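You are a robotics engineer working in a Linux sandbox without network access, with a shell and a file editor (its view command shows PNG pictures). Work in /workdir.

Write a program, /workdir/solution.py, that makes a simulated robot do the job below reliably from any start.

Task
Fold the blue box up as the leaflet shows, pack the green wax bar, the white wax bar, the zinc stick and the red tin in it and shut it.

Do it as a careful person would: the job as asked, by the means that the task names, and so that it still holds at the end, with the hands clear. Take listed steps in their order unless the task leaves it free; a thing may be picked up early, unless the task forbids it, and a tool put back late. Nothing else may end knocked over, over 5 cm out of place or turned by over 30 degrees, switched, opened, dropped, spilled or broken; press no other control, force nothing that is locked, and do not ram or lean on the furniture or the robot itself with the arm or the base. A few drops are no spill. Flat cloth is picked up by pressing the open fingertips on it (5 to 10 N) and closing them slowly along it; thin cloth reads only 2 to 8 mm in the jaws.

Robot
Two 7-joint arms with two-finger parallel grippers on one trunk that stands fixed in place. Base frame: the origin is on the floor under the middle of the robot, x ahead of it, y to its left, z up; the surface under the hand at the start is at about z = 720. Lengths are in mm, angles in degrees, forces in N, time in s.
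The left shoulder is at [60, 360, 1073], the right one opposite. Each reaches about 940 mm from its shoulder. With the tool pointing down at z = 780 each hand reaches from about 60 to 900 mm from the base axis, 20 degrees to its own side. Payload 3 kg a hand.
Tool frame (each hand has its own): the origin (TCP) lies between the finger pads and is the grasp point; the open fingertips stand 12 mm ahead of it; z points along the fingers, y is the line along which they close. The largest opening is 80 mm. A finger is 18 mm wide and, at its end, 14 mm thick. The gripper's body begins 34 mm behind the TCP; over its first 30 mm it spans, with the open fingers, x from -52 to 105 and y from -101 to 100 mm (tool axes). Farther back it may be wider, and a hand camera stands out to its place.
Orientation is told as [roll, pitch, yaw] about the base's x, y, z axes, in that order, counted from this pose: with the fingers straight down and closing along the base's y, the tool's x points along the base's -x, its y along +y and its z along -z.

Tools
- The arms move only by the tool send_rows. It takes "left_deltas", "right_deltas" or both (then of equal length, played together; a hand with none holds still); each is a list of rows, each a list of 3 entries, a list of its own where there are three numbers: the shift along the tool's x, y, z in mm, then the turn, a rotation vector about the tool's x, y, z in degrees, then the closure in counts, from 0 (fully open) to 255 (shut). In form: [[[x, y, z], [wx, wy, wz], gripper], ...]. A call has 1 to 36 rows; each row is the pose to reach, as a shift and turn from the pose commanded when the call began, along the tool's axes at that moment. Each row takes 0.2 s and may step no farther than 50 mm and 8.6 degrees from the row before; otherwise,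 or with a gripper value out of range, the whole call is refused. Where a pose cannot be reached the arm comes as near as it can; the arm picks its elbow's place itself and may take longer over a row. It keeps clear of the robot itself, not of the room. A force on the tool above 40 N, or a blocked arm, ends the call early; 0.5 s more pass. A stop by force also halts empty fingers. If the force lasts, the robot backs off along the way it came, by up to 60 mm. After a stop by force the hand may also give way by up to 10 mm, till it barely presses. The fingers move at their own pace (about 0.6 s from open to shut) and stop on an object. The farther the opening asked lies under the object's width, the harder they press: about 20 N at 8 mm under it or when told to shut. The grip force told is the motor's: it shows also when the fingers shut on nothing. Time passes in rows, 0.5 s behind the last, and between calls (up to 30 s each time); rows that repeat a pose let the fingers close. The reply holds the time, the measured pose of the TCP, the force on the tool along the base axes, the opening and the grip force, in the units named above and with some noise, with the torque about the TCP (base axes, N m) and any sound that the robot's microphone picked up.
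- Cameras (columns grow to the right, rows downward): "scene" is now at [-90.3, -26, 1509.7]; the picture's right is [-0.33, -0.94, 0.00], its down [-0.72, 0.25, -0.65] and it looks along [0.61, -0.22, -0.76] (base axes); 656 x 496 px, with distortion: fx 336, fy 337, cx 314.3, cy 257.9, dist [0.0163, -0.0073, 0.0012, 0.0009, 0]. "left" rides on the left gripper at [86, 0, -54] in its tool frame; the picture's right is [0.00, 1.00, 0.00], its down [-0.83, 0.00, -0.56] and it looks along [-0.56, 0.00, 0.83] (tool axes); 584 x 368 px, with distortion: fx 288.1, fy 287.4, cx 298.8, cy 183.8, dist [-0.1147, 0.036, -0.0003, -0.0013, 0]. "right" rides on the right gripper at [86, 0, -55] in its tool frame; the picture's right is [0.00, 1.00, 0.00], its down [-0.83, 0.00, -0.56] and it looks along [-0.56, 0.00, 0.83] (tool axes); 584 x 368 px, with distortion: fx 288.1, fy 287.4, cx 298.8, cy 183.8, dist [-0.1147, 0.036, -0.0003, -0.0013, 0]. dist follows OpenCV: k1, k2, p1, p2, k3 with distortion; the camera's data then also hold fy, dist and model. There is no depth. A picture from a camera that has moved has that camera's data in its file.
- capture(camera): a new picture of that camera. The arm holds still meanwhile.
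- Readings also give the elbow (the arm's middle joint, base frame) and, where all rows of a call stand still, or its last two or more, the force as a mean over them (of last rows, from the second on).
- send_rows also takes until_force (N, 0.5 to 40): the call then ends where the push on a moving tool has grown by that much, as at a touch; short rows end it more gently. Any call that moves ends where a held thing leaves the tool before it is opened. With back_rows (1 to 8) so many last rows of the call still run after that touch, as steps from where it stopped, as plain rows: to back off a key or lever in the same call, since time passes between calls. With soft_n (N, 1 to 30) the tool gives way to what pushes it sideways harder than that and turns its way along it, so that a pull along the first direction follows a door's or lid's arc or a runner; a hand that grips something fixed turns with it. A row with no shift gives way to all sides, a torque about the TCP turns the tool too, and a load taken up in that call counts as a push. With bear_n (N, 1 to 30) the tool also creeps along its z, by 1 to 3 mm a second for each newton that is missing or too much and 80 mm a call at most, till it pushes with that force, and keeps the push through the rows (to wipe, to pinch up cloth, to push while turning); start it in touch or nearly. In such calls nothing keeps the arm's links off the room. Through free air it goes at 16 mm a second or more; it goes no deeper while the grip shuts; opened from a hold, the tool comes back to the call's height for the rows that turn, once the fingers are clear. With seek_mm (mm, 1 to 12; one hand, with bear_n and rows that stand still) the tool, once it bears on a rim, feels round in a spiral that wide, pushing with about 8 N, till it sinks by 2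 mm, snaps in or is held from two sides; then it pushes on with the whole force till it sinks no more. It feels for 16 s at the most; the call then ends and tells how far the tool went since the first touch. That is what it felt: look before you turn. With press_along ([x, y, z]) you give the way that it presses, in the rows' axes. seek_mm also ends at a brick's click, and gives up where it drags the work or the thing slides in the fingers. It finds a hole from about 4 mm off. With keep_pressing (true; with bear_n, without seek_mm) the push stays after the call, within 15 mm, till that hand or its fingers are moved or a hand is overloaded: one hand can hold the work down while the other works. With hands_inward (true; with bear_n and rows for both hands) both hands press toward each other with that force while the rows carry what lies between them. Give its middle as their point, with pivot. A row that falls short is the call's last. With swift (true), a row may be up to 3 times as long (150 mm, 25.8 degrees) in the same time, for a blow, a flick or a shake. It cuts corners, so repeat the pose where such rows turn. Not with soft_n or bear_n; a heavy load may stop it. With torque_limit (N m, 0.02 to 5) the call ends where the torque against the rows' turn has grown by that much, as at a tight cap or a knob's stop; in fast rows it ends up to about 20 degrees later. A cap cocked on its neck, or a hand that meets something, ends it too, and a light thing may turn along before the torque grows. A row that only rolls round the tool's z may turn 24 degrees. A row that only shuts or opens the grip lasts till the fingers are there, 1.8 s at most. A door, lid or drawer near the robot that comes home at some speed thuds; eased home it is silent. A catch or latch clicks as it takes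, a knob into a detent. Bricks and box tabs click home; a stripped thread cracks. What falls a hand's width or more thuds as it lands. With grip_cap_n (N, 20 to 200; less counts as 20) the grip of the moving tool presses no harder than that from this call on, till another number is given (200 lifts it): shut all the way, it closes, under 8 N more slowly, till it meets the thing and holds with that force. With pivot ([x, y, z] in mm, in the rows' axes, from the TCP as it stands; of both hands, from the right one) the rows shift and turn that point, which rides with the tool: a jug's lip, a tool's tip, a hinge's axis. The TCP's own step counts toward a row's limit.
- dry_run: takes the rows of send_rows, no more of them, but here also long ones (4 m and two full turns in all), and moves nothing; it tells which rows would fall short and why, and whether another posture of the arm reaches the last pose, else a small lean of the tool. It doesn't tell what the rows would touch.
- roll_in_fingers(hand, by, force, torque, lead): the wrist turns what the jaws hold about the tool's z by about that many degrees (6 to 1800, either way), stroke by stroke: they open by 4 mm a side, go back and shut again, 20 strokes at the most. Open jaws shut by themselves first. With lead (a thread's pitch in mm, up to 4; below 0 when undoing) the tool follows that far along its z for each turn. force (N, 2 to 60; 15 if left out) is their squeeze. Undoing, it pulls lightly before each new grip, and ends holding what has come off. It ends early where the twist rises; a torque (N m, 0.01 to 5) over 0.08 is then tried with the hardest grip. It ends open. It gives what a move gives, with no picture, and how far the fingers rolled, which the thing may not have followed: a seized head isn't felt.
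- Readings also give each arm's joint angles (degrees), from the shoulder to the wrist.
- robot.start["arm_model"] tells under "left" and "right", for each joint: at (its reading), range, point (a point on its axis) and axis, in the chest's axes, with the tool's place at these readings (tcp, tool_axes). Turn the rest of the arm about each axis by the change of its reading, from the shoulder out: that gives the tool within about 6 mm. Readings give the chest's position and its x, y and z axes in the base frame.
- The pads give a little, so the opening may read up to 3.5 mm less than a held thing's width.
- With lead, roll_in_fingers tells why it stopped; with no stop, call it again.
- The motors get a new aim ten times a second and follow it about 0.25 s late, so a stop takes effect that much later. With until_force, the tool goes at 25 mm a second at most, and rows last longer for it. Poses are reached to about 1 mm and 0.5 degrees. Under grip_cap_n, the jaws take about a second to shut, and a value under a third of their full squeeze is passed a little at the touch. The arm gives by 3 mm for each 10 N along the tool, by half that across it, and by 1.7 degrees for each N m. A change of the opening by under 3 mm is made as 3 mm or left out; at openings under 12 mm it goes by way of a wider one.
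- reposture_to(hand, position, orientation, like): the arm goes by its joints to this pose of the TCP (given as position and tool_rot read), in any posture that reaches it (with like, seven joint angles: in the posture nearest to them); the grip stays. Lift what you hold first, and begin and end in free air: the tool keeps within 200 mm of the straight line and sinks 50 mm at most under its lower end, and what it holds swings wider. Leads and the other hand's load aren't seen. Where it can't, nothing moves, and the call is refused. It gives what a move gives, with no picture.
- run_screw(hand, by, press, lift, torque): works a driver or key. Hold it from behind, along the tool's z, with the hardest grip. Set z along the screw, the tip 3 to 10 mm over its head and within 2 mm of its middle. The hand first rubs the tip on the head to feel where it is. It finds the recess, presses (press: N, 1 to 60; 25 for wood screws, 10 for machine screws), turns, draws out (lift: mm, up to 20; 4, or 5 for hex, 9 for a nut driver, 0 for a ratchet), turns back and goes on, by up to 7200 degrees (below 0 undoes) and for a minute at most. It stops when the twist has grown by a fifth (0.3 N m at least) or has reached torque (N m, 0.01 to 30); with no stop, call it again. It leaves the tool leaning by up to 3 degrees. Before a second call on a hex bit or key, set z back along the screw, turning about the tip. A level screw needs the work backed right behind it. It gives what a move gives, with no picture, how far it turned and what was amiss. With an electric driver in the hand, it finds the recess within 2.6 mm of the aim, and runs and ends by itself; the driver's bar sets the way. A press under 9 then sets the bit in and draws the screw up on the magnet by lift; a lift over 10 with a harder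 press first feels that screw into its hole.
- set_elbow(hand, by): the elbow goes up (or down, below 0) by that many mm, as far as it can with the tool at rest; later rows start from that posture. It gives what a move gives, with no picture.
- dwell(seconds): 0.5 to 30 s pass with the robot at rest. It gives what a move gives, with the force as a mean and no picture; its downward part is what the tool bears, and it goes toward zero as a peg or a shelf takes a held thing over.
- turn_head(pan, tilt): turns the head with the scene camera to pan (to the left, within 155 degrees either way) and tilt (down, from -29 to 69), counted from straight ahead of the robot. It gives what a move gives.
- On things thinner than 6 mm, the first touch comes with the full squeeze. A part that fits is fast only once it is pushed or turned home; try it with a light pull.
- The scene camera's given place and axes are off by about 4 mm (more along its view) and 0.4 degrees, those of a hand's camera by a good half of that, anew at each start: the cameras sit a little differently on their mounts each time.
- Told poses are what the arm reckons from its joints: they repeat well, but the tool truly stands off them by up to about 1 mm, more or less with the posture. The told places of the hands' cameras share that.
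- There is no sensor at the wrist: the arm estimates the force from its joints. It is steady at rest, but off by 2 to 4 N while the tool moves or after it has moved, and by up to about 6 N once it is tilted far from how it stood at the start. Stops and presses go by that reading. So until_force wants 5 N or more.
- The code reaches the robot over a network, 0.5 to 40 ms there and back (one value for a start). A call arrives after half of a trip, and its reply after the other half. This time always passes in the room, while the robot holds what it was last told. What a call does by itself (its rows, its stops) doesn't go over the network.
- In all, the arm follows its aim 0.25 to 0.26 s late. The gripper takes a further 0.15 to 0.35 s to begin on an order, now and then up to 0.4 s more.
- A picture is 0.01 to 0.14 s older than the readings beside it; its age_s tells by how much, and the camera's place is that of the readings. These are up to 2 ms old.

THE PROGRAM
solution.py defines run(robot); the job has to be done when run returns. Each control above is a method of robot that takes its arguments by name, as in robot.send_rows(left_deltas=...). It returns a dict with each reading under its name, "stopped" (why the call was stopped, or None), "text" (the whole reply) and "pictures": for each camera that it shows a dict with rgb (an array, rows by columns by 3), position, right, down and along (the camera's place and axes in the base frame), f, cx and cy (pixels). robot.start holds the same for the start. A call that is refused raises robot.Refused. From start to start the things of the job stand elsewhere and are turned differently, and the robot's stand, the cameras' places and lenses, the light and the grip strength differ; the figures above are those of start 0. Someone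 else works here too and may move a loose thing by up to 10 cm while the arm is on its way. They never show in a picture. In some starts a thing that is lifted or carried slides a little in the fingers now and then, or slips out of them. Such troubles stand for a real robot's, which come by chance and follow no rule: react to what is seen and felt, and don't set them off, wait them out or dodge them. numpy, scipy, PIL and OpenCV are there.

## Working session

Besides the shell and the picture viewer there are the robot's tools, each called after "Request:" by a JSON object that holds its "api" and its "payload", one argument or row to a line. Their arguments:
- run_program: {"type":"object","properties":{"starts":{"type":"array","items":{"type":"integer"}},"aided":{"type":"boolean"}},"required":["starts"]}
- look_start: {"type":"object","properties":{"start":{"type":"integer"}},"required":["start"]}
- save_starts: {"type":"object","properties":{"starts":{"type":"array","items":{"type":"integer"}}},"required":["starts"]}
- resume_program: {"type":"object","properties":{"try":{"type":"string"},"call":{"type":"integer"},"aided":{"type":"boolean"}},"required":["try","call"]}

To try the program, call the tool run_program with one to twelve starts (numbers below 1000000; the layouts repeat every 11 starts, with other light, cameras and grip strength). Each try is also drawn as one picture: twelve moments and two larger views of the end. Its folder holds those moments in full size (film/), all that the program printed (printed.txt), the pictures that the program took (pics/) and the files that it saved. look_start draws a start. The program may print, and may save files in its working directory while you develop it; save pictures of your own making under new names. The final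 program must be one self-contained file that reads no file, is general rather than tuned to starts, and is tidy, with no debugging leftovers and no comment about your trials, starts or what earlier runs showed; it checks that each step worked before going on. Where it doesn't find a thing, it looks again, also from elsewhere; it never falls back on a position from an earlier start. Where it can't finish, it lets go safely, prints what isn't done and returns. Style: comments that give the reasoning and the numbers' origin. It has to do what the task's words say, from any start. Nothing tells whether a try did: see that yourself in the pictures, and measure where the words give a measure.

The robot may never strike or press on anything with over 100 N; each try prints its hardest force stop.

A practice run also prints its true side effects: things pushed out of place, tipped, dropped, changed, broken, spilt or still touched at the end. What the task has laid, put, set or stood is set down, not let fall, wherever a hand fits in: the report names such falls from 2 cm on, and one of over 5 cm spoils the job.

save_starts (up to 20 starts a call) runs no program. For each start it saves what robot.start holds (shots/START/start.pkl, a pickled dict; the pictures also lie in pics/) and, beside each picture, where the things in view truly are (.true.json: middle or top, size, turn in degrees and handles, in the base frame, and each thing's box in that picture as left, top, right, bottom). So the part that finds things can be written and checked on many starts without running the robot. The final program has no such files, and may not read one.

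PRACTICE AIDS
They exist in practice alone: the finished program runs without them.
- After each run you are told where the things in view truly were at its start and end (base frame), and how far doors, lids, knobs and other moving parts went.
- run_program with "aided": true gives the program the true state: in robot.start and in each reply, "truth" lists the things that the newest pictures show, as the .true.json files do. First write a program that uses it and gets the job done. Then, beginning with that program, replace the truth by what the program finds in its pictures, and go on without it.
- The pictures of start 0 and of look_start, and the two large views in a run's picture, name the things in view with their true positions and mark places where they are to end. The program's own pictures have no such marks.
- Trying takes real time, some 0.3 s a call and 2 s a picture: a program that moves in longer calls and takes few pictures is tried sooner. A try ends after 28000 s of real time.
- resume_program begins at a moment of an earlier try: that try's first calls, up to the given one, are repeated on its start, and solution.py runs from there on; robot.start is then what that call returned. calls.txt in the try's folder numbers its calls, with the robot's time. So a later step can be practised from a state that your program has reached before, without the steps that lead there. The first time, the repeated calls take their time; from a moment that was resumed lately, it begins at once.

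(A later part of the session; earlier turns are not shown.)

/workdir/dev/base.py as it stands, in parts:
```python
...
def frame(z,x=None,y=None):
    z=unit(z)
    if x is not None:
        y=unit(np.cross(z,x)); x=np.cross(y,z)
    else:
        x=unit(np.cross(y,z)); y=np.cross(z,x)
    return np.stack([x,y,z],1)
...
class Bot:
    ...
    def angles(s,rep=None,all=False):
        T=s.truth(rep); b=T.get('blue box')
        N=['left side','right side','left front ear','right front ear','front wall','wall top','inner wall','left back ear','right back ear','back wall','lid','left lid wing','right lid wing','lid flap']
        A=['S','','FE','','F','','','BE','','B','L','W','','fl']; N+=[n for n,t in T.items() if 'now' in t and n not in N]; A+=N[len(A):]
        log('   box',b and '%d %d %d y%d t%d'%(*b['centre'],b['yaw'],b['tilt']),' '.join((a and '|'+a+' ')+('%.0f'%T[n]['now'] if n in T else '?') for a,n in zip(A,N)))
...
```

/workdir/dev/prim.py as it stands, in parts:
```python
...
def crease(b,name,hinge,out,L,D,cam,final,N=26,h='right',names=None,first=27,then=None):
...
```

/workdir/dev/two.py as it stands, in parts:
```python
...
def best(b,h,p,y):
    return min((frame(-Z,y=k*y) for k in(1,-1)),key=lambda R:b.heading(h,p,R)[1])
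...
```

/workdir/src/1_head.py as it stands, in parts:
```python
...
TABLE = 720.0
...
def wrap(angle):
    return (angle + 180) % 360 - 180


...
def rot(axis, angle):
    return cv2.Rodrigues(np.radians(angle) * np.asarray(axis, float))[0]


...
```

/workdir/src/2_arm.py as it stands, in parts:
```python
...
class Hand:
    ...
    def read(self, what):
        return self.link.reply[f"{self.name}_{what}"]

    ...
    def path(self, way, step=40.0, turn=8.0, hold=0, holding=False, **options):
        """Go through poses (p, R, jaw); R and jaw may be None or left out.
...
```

View /tmp/a.png

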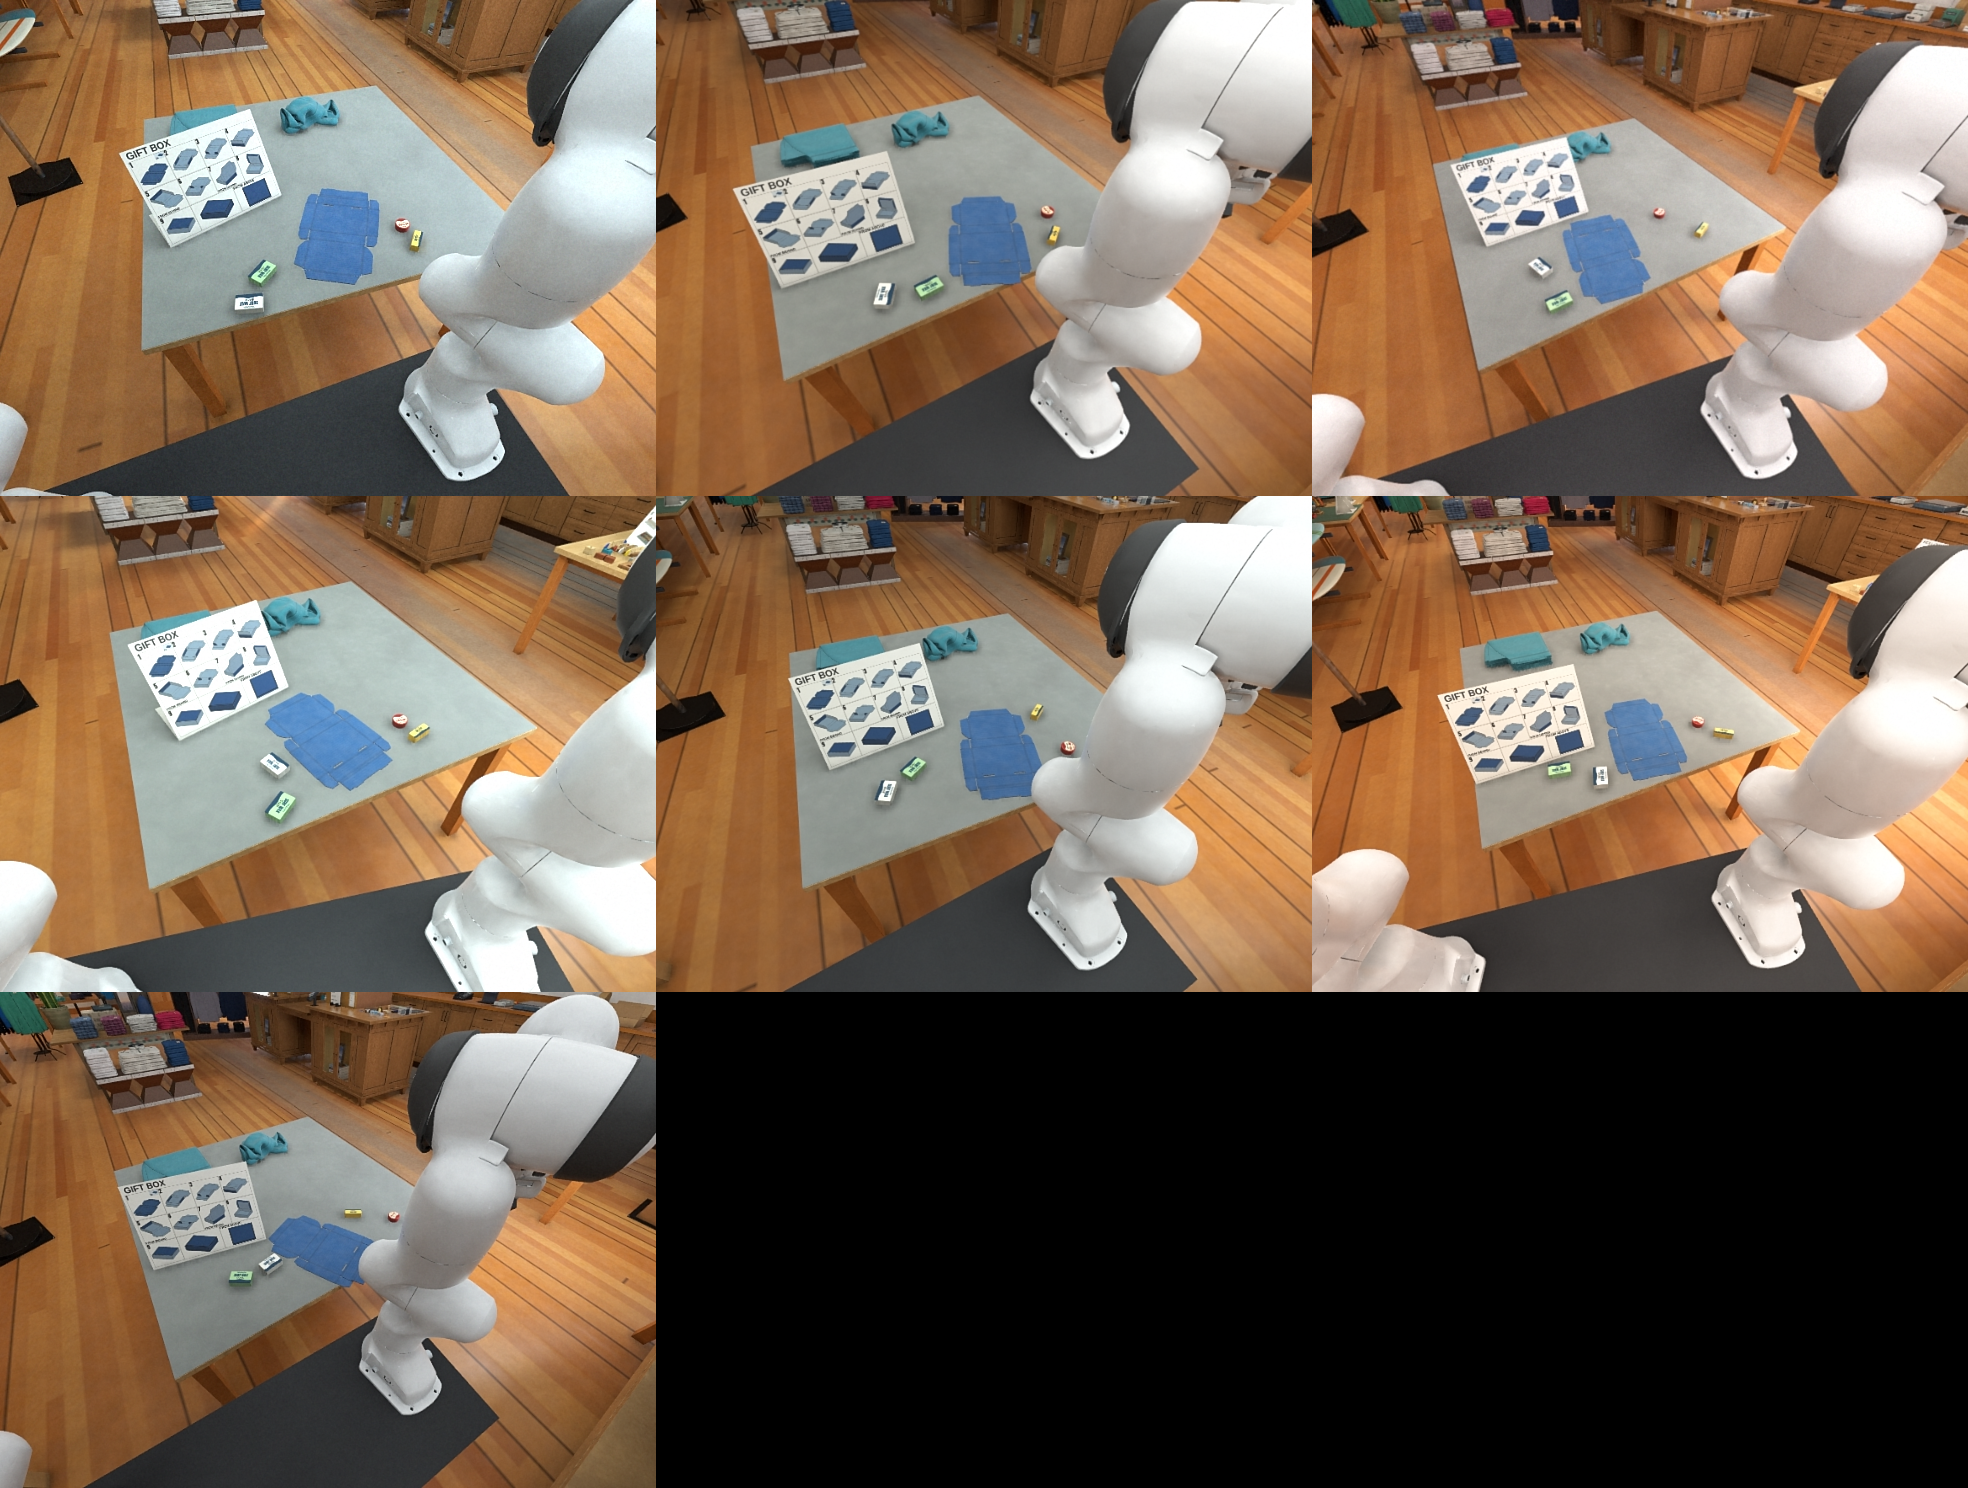

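Request:
{"api": "run_program", "payload": {
  "starts": [4],
  "aided": true
}}

```text
start 4: the program ran to its end; ended at 24 s after 19 calls; force stops 0; side effects: none; picture: runs/068_start4/film.png
truly, at the start (base frame, mm): blue box middle [501.0, -463.0, 721.0], turned -111.0 degrees; green wax bar middle [592.0, -187.0, 732.0], turned 119.0 degrees; blue box inside top [503.0, -464.0, 723.0], turned -111.0 degrees; white wax bar middle [540.0, -80.0, 732.0], turned 147.0 degrees; zinc stick middle [641.0, -709.0, 733.0], turned -55.0 degrees; red tin middle [435.0, -691.0, 731.0], turned 151.0 degrees; blue box right front ear middle [378.0, -535.0, 721.0], turned to 0.0 degrees (shut 90.0, open 0.0); blue box wall top middle [397.0, -424.0, 721.0], turned to -0.0 degrees (shut 90.0, open 0.0); blue box inner wall middle [376.0, -416.0, 721.0], turned to 0.0 degrees (shut 90.0, open 0.0); blue box front wall middle [418.0, -432.0, 721.0], turned to -0.0 degrees (shut 90.0, open 0.0); blue box right side middle [461.0, -567.0, 721.0], turned to 0.0 degrees (shut 90.0, open 0.0); leaflet middle [826.0, -149.0, 853.0], turned -87.0 degrees; blue box left front ear middle [456.0, -328.0, 721.0], turned to 0.0 degrees (shut 90.0, open 0.0); blue box right back ear middle [544.0, -598.0, 721.0], turned to 0.0 degrees (shut 90.0, open 0.0); blue box left side middle [541.0, -359.0, 721.0], turned to 0.0 degrees (shut 90.0, open 0.0); blue box back wall middle [584.0, -495.0, 721.0], turned to -0.0 degrees (shut 90.0, open 0.0)
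truly, at the end (base frame, mm): blue box middle [501.0, -463.0, 721.0], turned -111.0 degrees; green wax bar middle [592.0, -187.0, 732.0], turned 119.0 degrees; blue box inside top [503.0, -464.0, 723.0], turned -111.0 degrees; white wax bar middle [540.0, -80.0, 732.0], turned 147.0 degrees; zinc stick middle [641.0, -709.0, 733.0], turned -55.0 degrees; leaflet middle [826.0, -149.0, 853.0], turned -87.0 degrees; blue box left front ear middle [456.0, -328.0, 721.0], turned to 0.0 degrees (shut 90.0, open 0.0); blue box left side middle [541.0, -359.0, 721.0], turned to 0.0 degrees (shut 90.0, open 0.0); blue box left back ear middle [623.0, -391.0, 721.0], turned to 0.0 degrees (shut 90.0, open 0.0); blue box inner wall middle [376.0, -416.0, 721.0], turned to 0.0 degrees (shut 90.0, open 0.0); blue box wall top middle [397.0, -424.0, 721.0], turned to -0.0 degrees (shut 90.0, open 0.0); blue box front wall middle [418.0, -432.0, 721.0], turned to -0.0 degrees (shut 90.0, open 0.0)
truly, parts that move: blue box right front ear turns from 90 (shut) to 0 (open) degrees: 0 at the start, 0 to 0 on the way, 0 at the end; blue box wall top turns from 90 (shut) to 0 (open) degrees: -0 at the start, -0 to -0 on the way, -0 at the end; blue box inner wall turns from 90 (shut) to 0 (open) degrees: 0 at the start, 0 to 0 on the way, 0 at the end; blue box front wall turns from 90 (shut) to 0 (open) degrees: -0 at the start, -0 to -0 on the way, -0 at the end; blue box right side turns from 90 (shut) to 0 (open) degrees: 0 at the start, 0 to 0 on the way, 0 at the end; blue box left front ear turns from 90 (shut) to 0 (open) degrees: 0 at the start, 0 to 0 on the way, 0 at the end; blue box right back ear turns from 90 (shut) to 0 (open) degrees: 0 at the start, 0 to 0 on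 the way, 0 at the end; blue box left side turns from 90 (shut) to 0 (open) degrees: 0 at the start, 0 to 0 on the way, 0 at the end
```

```bash
cd /workdir; cat runs/068_start4/log.txt; cat > dev/sheet.py <<'E'
import pickle,cv2,numpy as np,glob,sys
def load(f):
    d=pickle.load(open(f,'rb')); d['pic']['rgb']=cv2.imdecode(d['pic']['rgb'],1); return d
def sheet(ims,n=3,out='/tmp/a.png'):
    H=max(i.shape[0] for i in ims); W=max(i.shape[1] for i in ims)
    ims=[np.pad(i,((0,H-i.shape[0]),(0,W-i.shape[1]),(0,0))) for i in ims]; ims+=[ims[0]*0]*(-len(ims)%n)
    cv2.imwrite(out,np.vstack([np.hstack(ims[i:i+n]) for i in range(0,len(ims),n)])[...,::-1])
if __name__=='__main__': sheet([load(f)['pic']['rgb'] for f in sys.argv[1:]])
E
python3 dev/sheet.py runs/068_start4/d00[2-8]*.pkl
```

```text
7.5 [-65.9, -26.3, -2.7, 150.2, -1.5, 56.2, -27.6] [-70.4, -13.5, -1.2, 143.3, -0.3, 50.1, -31.5] ['position', 'right', 'down', 'along', 'f', 'cx', 'cy', 'fy', 'dist', 'model', 'age_s', 'rgb']
flat 10.7 [-93.9, 14.2, 68.2, 134.6, 13.1, 42.8, 75.1]
flat 14.3 [-21.2, 4.9, 21.6, 140.9, -31.1, 47.6, -44.8]
flat 15.8 [-18.0, 24.9, 14.9, 111.7, -33.3, 56.0, -51.2]
zinc 17.9 [-35.6, 38.6, 17.1, 91.7, -33.8, 59.0, -61.0]
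red 20.5 [-44.2, 12.6, 14.0, 132.6, -31.3, 43.1, -54.7]
green 23.2 [15.6, 20.6, 13.2, 120.3, -31.0, 47.5, -57.1]
white 24.2 [27.6, 20.1, 13.6, 121.2, -31.5, 47.2, -56.5]
```

View /tmp/a.png

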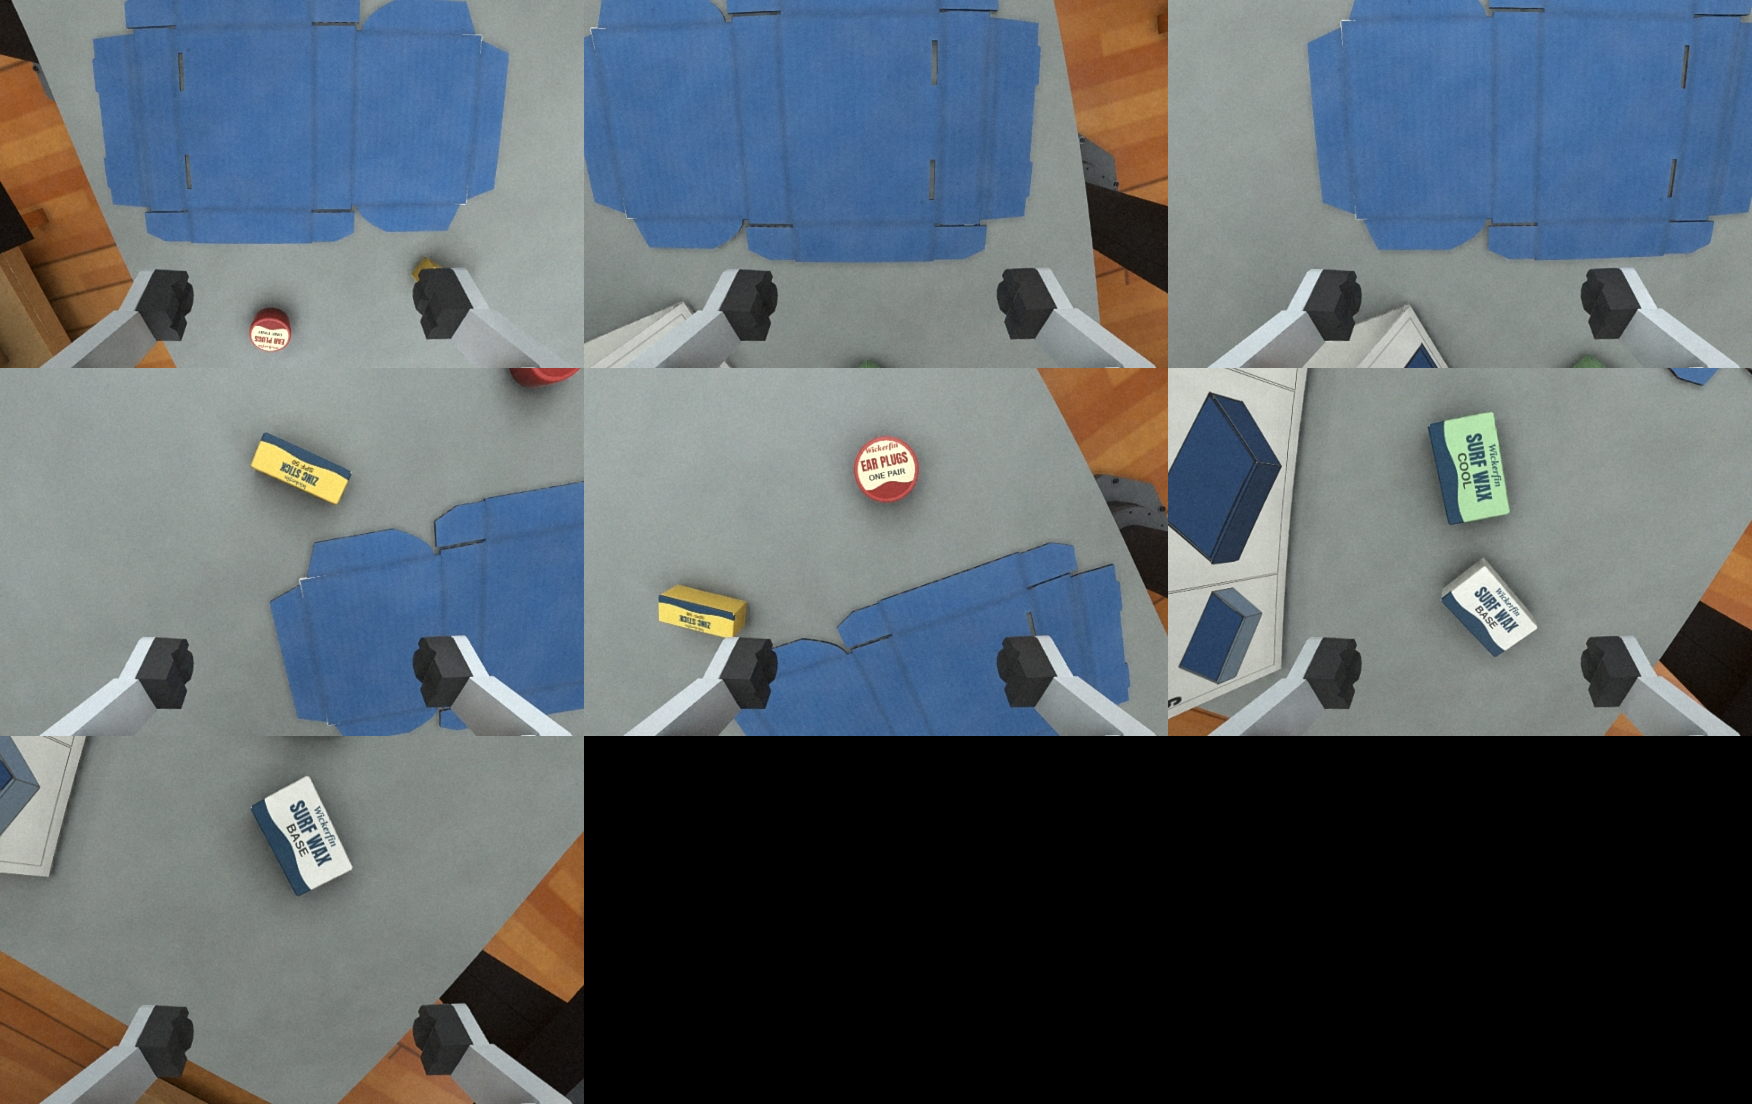

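```bash
cd /workdir
python3 - <<'E'
import json,glob
S={}
for f in glob.glob('shots/*/pics/*.true.json'):
    d=json.load(open(f)); d=d if isinstance(d,list) else d.get('things',d)
    for t in d: S.setdefault(t['name'],set()).add(tuple(t.get('size',())))
for k,v in S.items(): print(k,v)
E
cat > src/3_vision.py <<'E'
# ---------------------------------------------------------------- pictures

class Picture:
    """A camera picture with its colours scaled so that the grey table reads 1, 1, 1."""

    def __init__(self, data, bias=0.0):
        self.data = data
        self.eye = np.array(data["position"], float) + bias
        self.axes = np.array([data["right"], data["down"], data["along"]], float)
        rgb = np.asarray(data["rgb"], np.float32) + 4
        grey = (rgb.min(2) > 0.72 * rgb.max(2)) & (rgb.mean(2) > 85) & (rgb.mean(2) < 225)
        self.rgb = rgb / (np.median(rgb[grey], axis=0) if grey.any() else 150)
        red, green, blue = self.shares()
        # The card's blue share tops its red share by 0.3; teal cloth has as much green as blue.
        self.blue = ramp(blue - red, 0.05, 0.21) * ramp(blue - green, 0.02, 0.05)

    def shares(self):
        return np.moveaxis(self.rgb / self.rgb.sum(2, keepdims=True), 2, 0)

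    def project(self, points):
        d = (points - self.eye) @ self.axes.T
        x, y = np.moveaxis(np.clip(d[..., :2] / np.maximum(d[..., 2:], 1), -2, 2), -1, 0)
        k1, k2, p1, p2, k3 = self.data["dist"]
        r2 = x * x + y * y
        k = 1 + r2 * (k1 + r2 * (k2 + r2 * k3))
        u = x * k + 2 * p1 * x * y + p2 * (r2 + 2 * x * x)
        v = y * k + p1 * (r2 + 2 * y * y) + 2 * p2 * x * y
        return np.stack([self.data["f"] * u + self.data["cx"],
                         self.data["fy"] * v + self.data["cy"]], axis=-1)

    def sample(self, image, points):
        """The image's values where those points show, and 0 outside the picture."""
        u, v = np.moveaxis(self.project(points), -1, 0)
        return map_coordinates(image.astype(np.float32, copy=False), [v, u], order=1)


def ramp(value, low, high):
    return np.clip((value - low) / (high - low), 0, 1)


# Maps of the table top cover all that lies in front of the robot.
CELL, CORNER = 3.0, np.array([150.0, -1150.0])
GRID = np.stack(np.meshgrid(np.arange(CORNER[0], 1650, CELL), np.arange(CORNER[1], 750, CELL),
                            [TABLE], indexing="ij"), axis=-1)[:, :, 0]


def stamp(polygons, shape, corner):
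    """A map that is 1 inside those convex polygons."""
    image = np.zeros(shape, np.float32)
    for polygon in polygons:
        cells = (polygon[:, :2] - corner)[:, ::-1] / CELL
        cv2.fillConvexPoly(image, np.round(16 * cells).astype(np.int32), 1, shift=4)
    return image


def best_match(evidence, template_at, yaws):
    """The score, x, y and yaw at which a turned template suits a map best."""
    found = []
    for yaw in yaws:
        score = cv2.filter2D(evidence, -1, template_at(yaw), borderType=cv2.BORDER_CONSTANT)
        cell = np.unravel_index(score.argmax(), score.shape)
        found.append((score[cell], *GRID[cell][:2], float(yaw)))
    return max(found)


# ---------------------------------------------------------------- the box

CARD = 3.0  # the creases lie at half of this thickness
HALF_X, HALF_Y, WALL, LID = 91.5, 69.0, 39.0, 128.0


class Panel:
    """A panel of the flat blank: its outline runs along its crease and out from it."""

    def __init__(self, parent, hinge, out, outline, along=X):
        self.parent, self.hinge, self.out = parent, np.array([*hinge, CARD / 2]), out
        self.width = max(w for _, w in outline)
        self.outline = np.array([self.hinge + s * along + w * out for s, w in outline])


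def even(*half):
    return [*half, *((-s, w) for s, w in reversed(half))]


# The blank as measured in pictures of it lying flat.
SIDES = {"left": -1, "right": 1}
PANELS = {
    "floor": Panel(None, (0, -HALF_Y), Y, even((HALF_X, 0), (HALF_X, 2 * HALF_Y))),
    "front wall": Panel("floor", (0, -HALF_Y), -Y, even((HALF_X, 0), (HALF_X, WALL))),
    "wall top": Panel("front wall", (0, -108), -Y, even((87, 0), (87, 7))),
    "inner wall": Panel("wall top", (0, -115), -Y, even((87, 0), (87, 37))),
    "back wall": Panel("floor", (0, HALF_Y), Y, even((HALF_X, 0), (HALF_X, WALL))),
    "lid": Panel("back wall", (0, 108), Y, even((87, 0), (87, LID))),
    "lid flap": Panel("lid", (0, 236), Y, even((82, 0), (70, 30))),
}
for _side, _x in SIDES.items():
    PANELS[f"{_side} side"] = Panel("floor", (_x * HALF_X, 0), _x * X,
                                    even((66.5, 0), (66.5, WALL)), Y)
    PANELS[f"{_side} tab"] = Panel("inner wall", (_x * 50, -152), -Y, even((18, 0), (18, 3)))
    PANELS[f"{_side} lid wing"] = Panel("lid", (_x * 87, 108), _x * X, [
        (5, 0), (9, 10), (18, 19), (41, 31), (110, 31), (121, 0)], Y)
    for _end, _y, _w in (("front", -1, 50), ("back", 1, 46)):
        PANELS[f"{_side} {_end} ear"] = Panel(f"{_side} side", (_x * HALF_X, _y * 66.5), _y * Y, [
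            (2, 0), (2, _w), (27, _w), (37.5, _w - 15), (37.5, 0)], _x * X)


class Box:
    """What is known of the box: x, y, z, yaw and the angle of each crease."""

    def __init__(self):
        self.state = dict.fromkeys(["x", "y", "z", "yaw", *PANELS], 0.0)

    def __getitem__(self, name):
        return self.state[name]

    @property
    def axes(self):
        return rot(Z, self["yaw"])

    def at(self, x, y, z=0.0):
        """A point of the box frame in the base frame."""
        return [self["x"], self["y"], TABLE + self["z"]] + self.axes @ [x, y, z]

    def sheets(self):
        """Each panel's outline and normal in the base frame."""
        frames = {None: (self.axes, self.at(0, 0))}
        for name, panel in PANELS.items():
            R, origin = frames[panel.parent]
            bend = rot([panel.out[1], -panel.out[0], 0], self[name])
            R, origin = frames[name] = R @ bend, origin + R @ (panel.hinge - bend @ panel.hinge)
            yield origin + panel.outline @ R.T, R[:, 2]

    def render(self, picture):
        """Where the picture should be blue: on the card's faces, but not on its cut edges."""
        fine, (rows, columns), layers = 3, picture.blue.shape, []
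        for outline, normal in self.sheets():
            half = normal * CARD / 2 * np.sign(normal @ (picture.eye - outline[0]))
            pixels = picture.project(np.vstack([outline + half, outline - half]))
            pixels = np.round(16 * ((pixels + 0.5) * fine - 0.5)).astype(np.int32)
            level = round((outline[:, 2].mean() - TABLE - self["z"]) / 18)
            layers += [(level, 0, cv2.convexHull(pixels)), (level, 255, pixels[:len(outline)])]
        image = np.zeros((rows * fine, columns * fine), np.uint8)
        for _, shade, pixels in sorted(layers, key=lambda layer: layer[:2]):
            cv2.fillConvexPoly(image, pixels, shade, shift=4)
        return cv2.resize(image, (columns, rows), interpolation=cv2.INTER_AREA) / np.float32(255)

    def render_with(self, picture, name, value):
        kept, self.state[name] = self[name], value
        image = self.render(picture)
        self.state[name] = kept
        return image

    def search(self, picture, spread):
        """Find the box anywhere in the picture, turned by up to that much from its last yaw."""
        plan = [outline - self.at(0, 0) for outline, _ in self.sheets()]

        def template(turn):
            return stamp([p @ rot(Z, turn).T for p in plan], (191, 191), -95 * CELL)

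        evidence = picture.sample(1.6 * picture.blue - 0.6, GRID + CARD * Z)
        _, x, y, turn = best_match(evidence, template, np.arange(-spread, spread + 1, 5))
        self.state.update(x=x, y=y, yaw=self["yaw"] + turn)

    def scan(self, picture, name):
        """Try one crease at every angle that it can rest at."""
        self.state[name] = min(np.arange(-6.0, 118, 2), key=lambda angle: np.square(
            self.render_with(picture, name, angle) - picture.blue).sum())

    def refine(self, picture, names, blurs):
        """Gauss-Newton on the blurred edges; those that a hand hides show no edge to pull at."""
        for blur in blurs:
            def soft(image):
                return cv2.GaussianBlur(image, (0, 0), blur)

            seen, drawn = soft(picture.blue), soft(self.render(picture))
            near = (seen > 0.04) & (seen < 0.96)
            miss = (seen - drawn)[near]
            weight = np.clip(1 - (miss / 0.8) ** 2, 0, 1)
            slope = np.array([
                soft(self.render_with(picture, name, self[name] + 0.7)
                     - self.render_with(picture, name, self[name] - 0.7))[near] / 1.4
                for name in names]) * weight
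            damping = 0.02 * np.eye(len(names))
            for name, change in zip(names, np.linalg.solve(slope @ slope.T + damping,
                                                           slope @ (miss * weight))):
                self.state[name] += np.clip(change, -3 * blur, 3 * blur)

    def agreement(self, picture):
        """The share of the expected edges that show within 2 pixels."""
        def edges(image, size):
            return cv2.morphologyEx(np.uint8(image > 0.5), cv2.MORPH_GRADIENT, np.ones((size, size)))

        drawn = edges(self.render(picture), 2)
        return (drawn & edges(picture.blue, 5)).sum() / max(drawn.sum(), 200)


E
cat > /tmp/t.py <<'E'
import sys,time; sys.path.insert(0,'dev'); from sheet import *
for f in ('1_head','3_vision'): exec(open('src/%s.py'%f).read())
ims=[]
for f in sorted(glob.glob('runs/06[78]_*/d*_scene.pkl')+glob.glob('runs/068_*/d*_flat.pkl')):
    d=load(f); t=d['truth']['blue box']; P=Picture(d['pic']); b=Box(); t0=time.time()
    b.search(P,180); s=[b[k] for k in('x','y','yaw')]; t1=time.time()
    b.refine(P,['x','y','yaw']+['z']*('flat' in f),(4,4,2,2,1,1,1))
    print(f[5:],np.round(s),np.round([b['x']-t['centre'][0],b['y']-t['centre'][1],b['z'],wrap(b['yaw']-t['yaw']),b.agreement(P),t1-t0,time.time()-t1],2))
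    if 'd003' in f or 'd002' in f:
        xs=np.arange(-20,140,.25)*(1 if 'd002' in f else -1); ys=np.arange(-165,275,.25); G=b.at(0,0,3)+xs[:,None,None]*b.axes[:,0]+ys[None,:,None]*b.axes[:,1]
        im=np.stack([P.sample(P.rgb[...,i],G) for i in range(3)],-1); im=np.uint8(np.clip(im*170,0,255)).copy()
        for n,p in PANELS.items():
            q=np.stack([(p.outline[:,1]+165)*4,(p.outline[:,0]*np.sign(xs[-1])+20)*4],1); cv2.polylines(im,[np.int32(np.round(q))],True,(255,0,0))
        ims.append(im)
sheet(ims,1)
E
python3 /tmp/t.py
```

```text
blue box {(183.0, 138.0, 3.0)}
green wax bar {(75.0, 48.0, 24.0)}
blue box inside {(156.0, 101.0)}
white wax bar {(75.0, 48.0, 24.0)}
zinc stick {(70.0, 27.0, 26.0)}
red tin {(48.0, 48.0, 22.0)}
blue box right front ear {()}
leaflet {(420.0, 193.0, 265.0)}
blue box inner wall {()}
blue box wall top {()}
blue box front wall {()}
blue box right side {()}
blue box left side {()}
blue box left front ear {()}
blue box left back ear {()}
blue box right back ear {()}
blue box left lid wing {()}
blue box back wall {()}
blue box lid {()}
blue box right lid wing {()}
blue box lid flap {()}
067_start0/d001_scene.pkl [ 678. -391.   60.] [-2.96 -2.    0.    0.63  1.    0.84  0.16]
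067_start1/d001_scene.pkl [ 537. -430. -115.] [-1.82 -8.51  0.   -0.46  1.    0.76  0.15]
067_start10/d001_scene.pkl [ 711. -187.   90.] [-2.78  7.22  0.   -0.44  1.    0.76  0.17]
067_start2/d001_scene.pkl [ 627. -229.  -60.] [10.77 -4.89  0.    0.19  0.96  0.81  0.16]
067_start4/d001_scene.pkl [ 507. -469. -110.] [ 5.98 -4.01  0.    0.16  0.86  0.79  0.14]
067_start5/d001_scene.pkl [ 624. -262.  -90.] [ 1.19 -3.77  0.   -0.04  1.    0.77  0.16]
067_start9/d001_scene.pkl [ 462. -451.  -60.] [-1.84 -3.14  0.    0.51  0.8   0.82  0.15]
068_start4/d001_scene.pkl [ 507. -469. -110.] [ 6.08 -3.97  0.    0.18  0.86  0.77  0.15]
068_start4/d002_flat.pkl [ 501. -463. -110.] [1.   0.97 3.63 0.33 0.9  0.78 0.17]
068_start4/d003_flat.pkl [ 501. -463. -110.] [-1.27  0.39  3.34  0.44  0.86  0.74  0.16]
068_start4/d004_flat.pkl [ 501. -463. -110.] [-0.45 -1.02  3.62  0.61  0.9   0.77  0.17]
```

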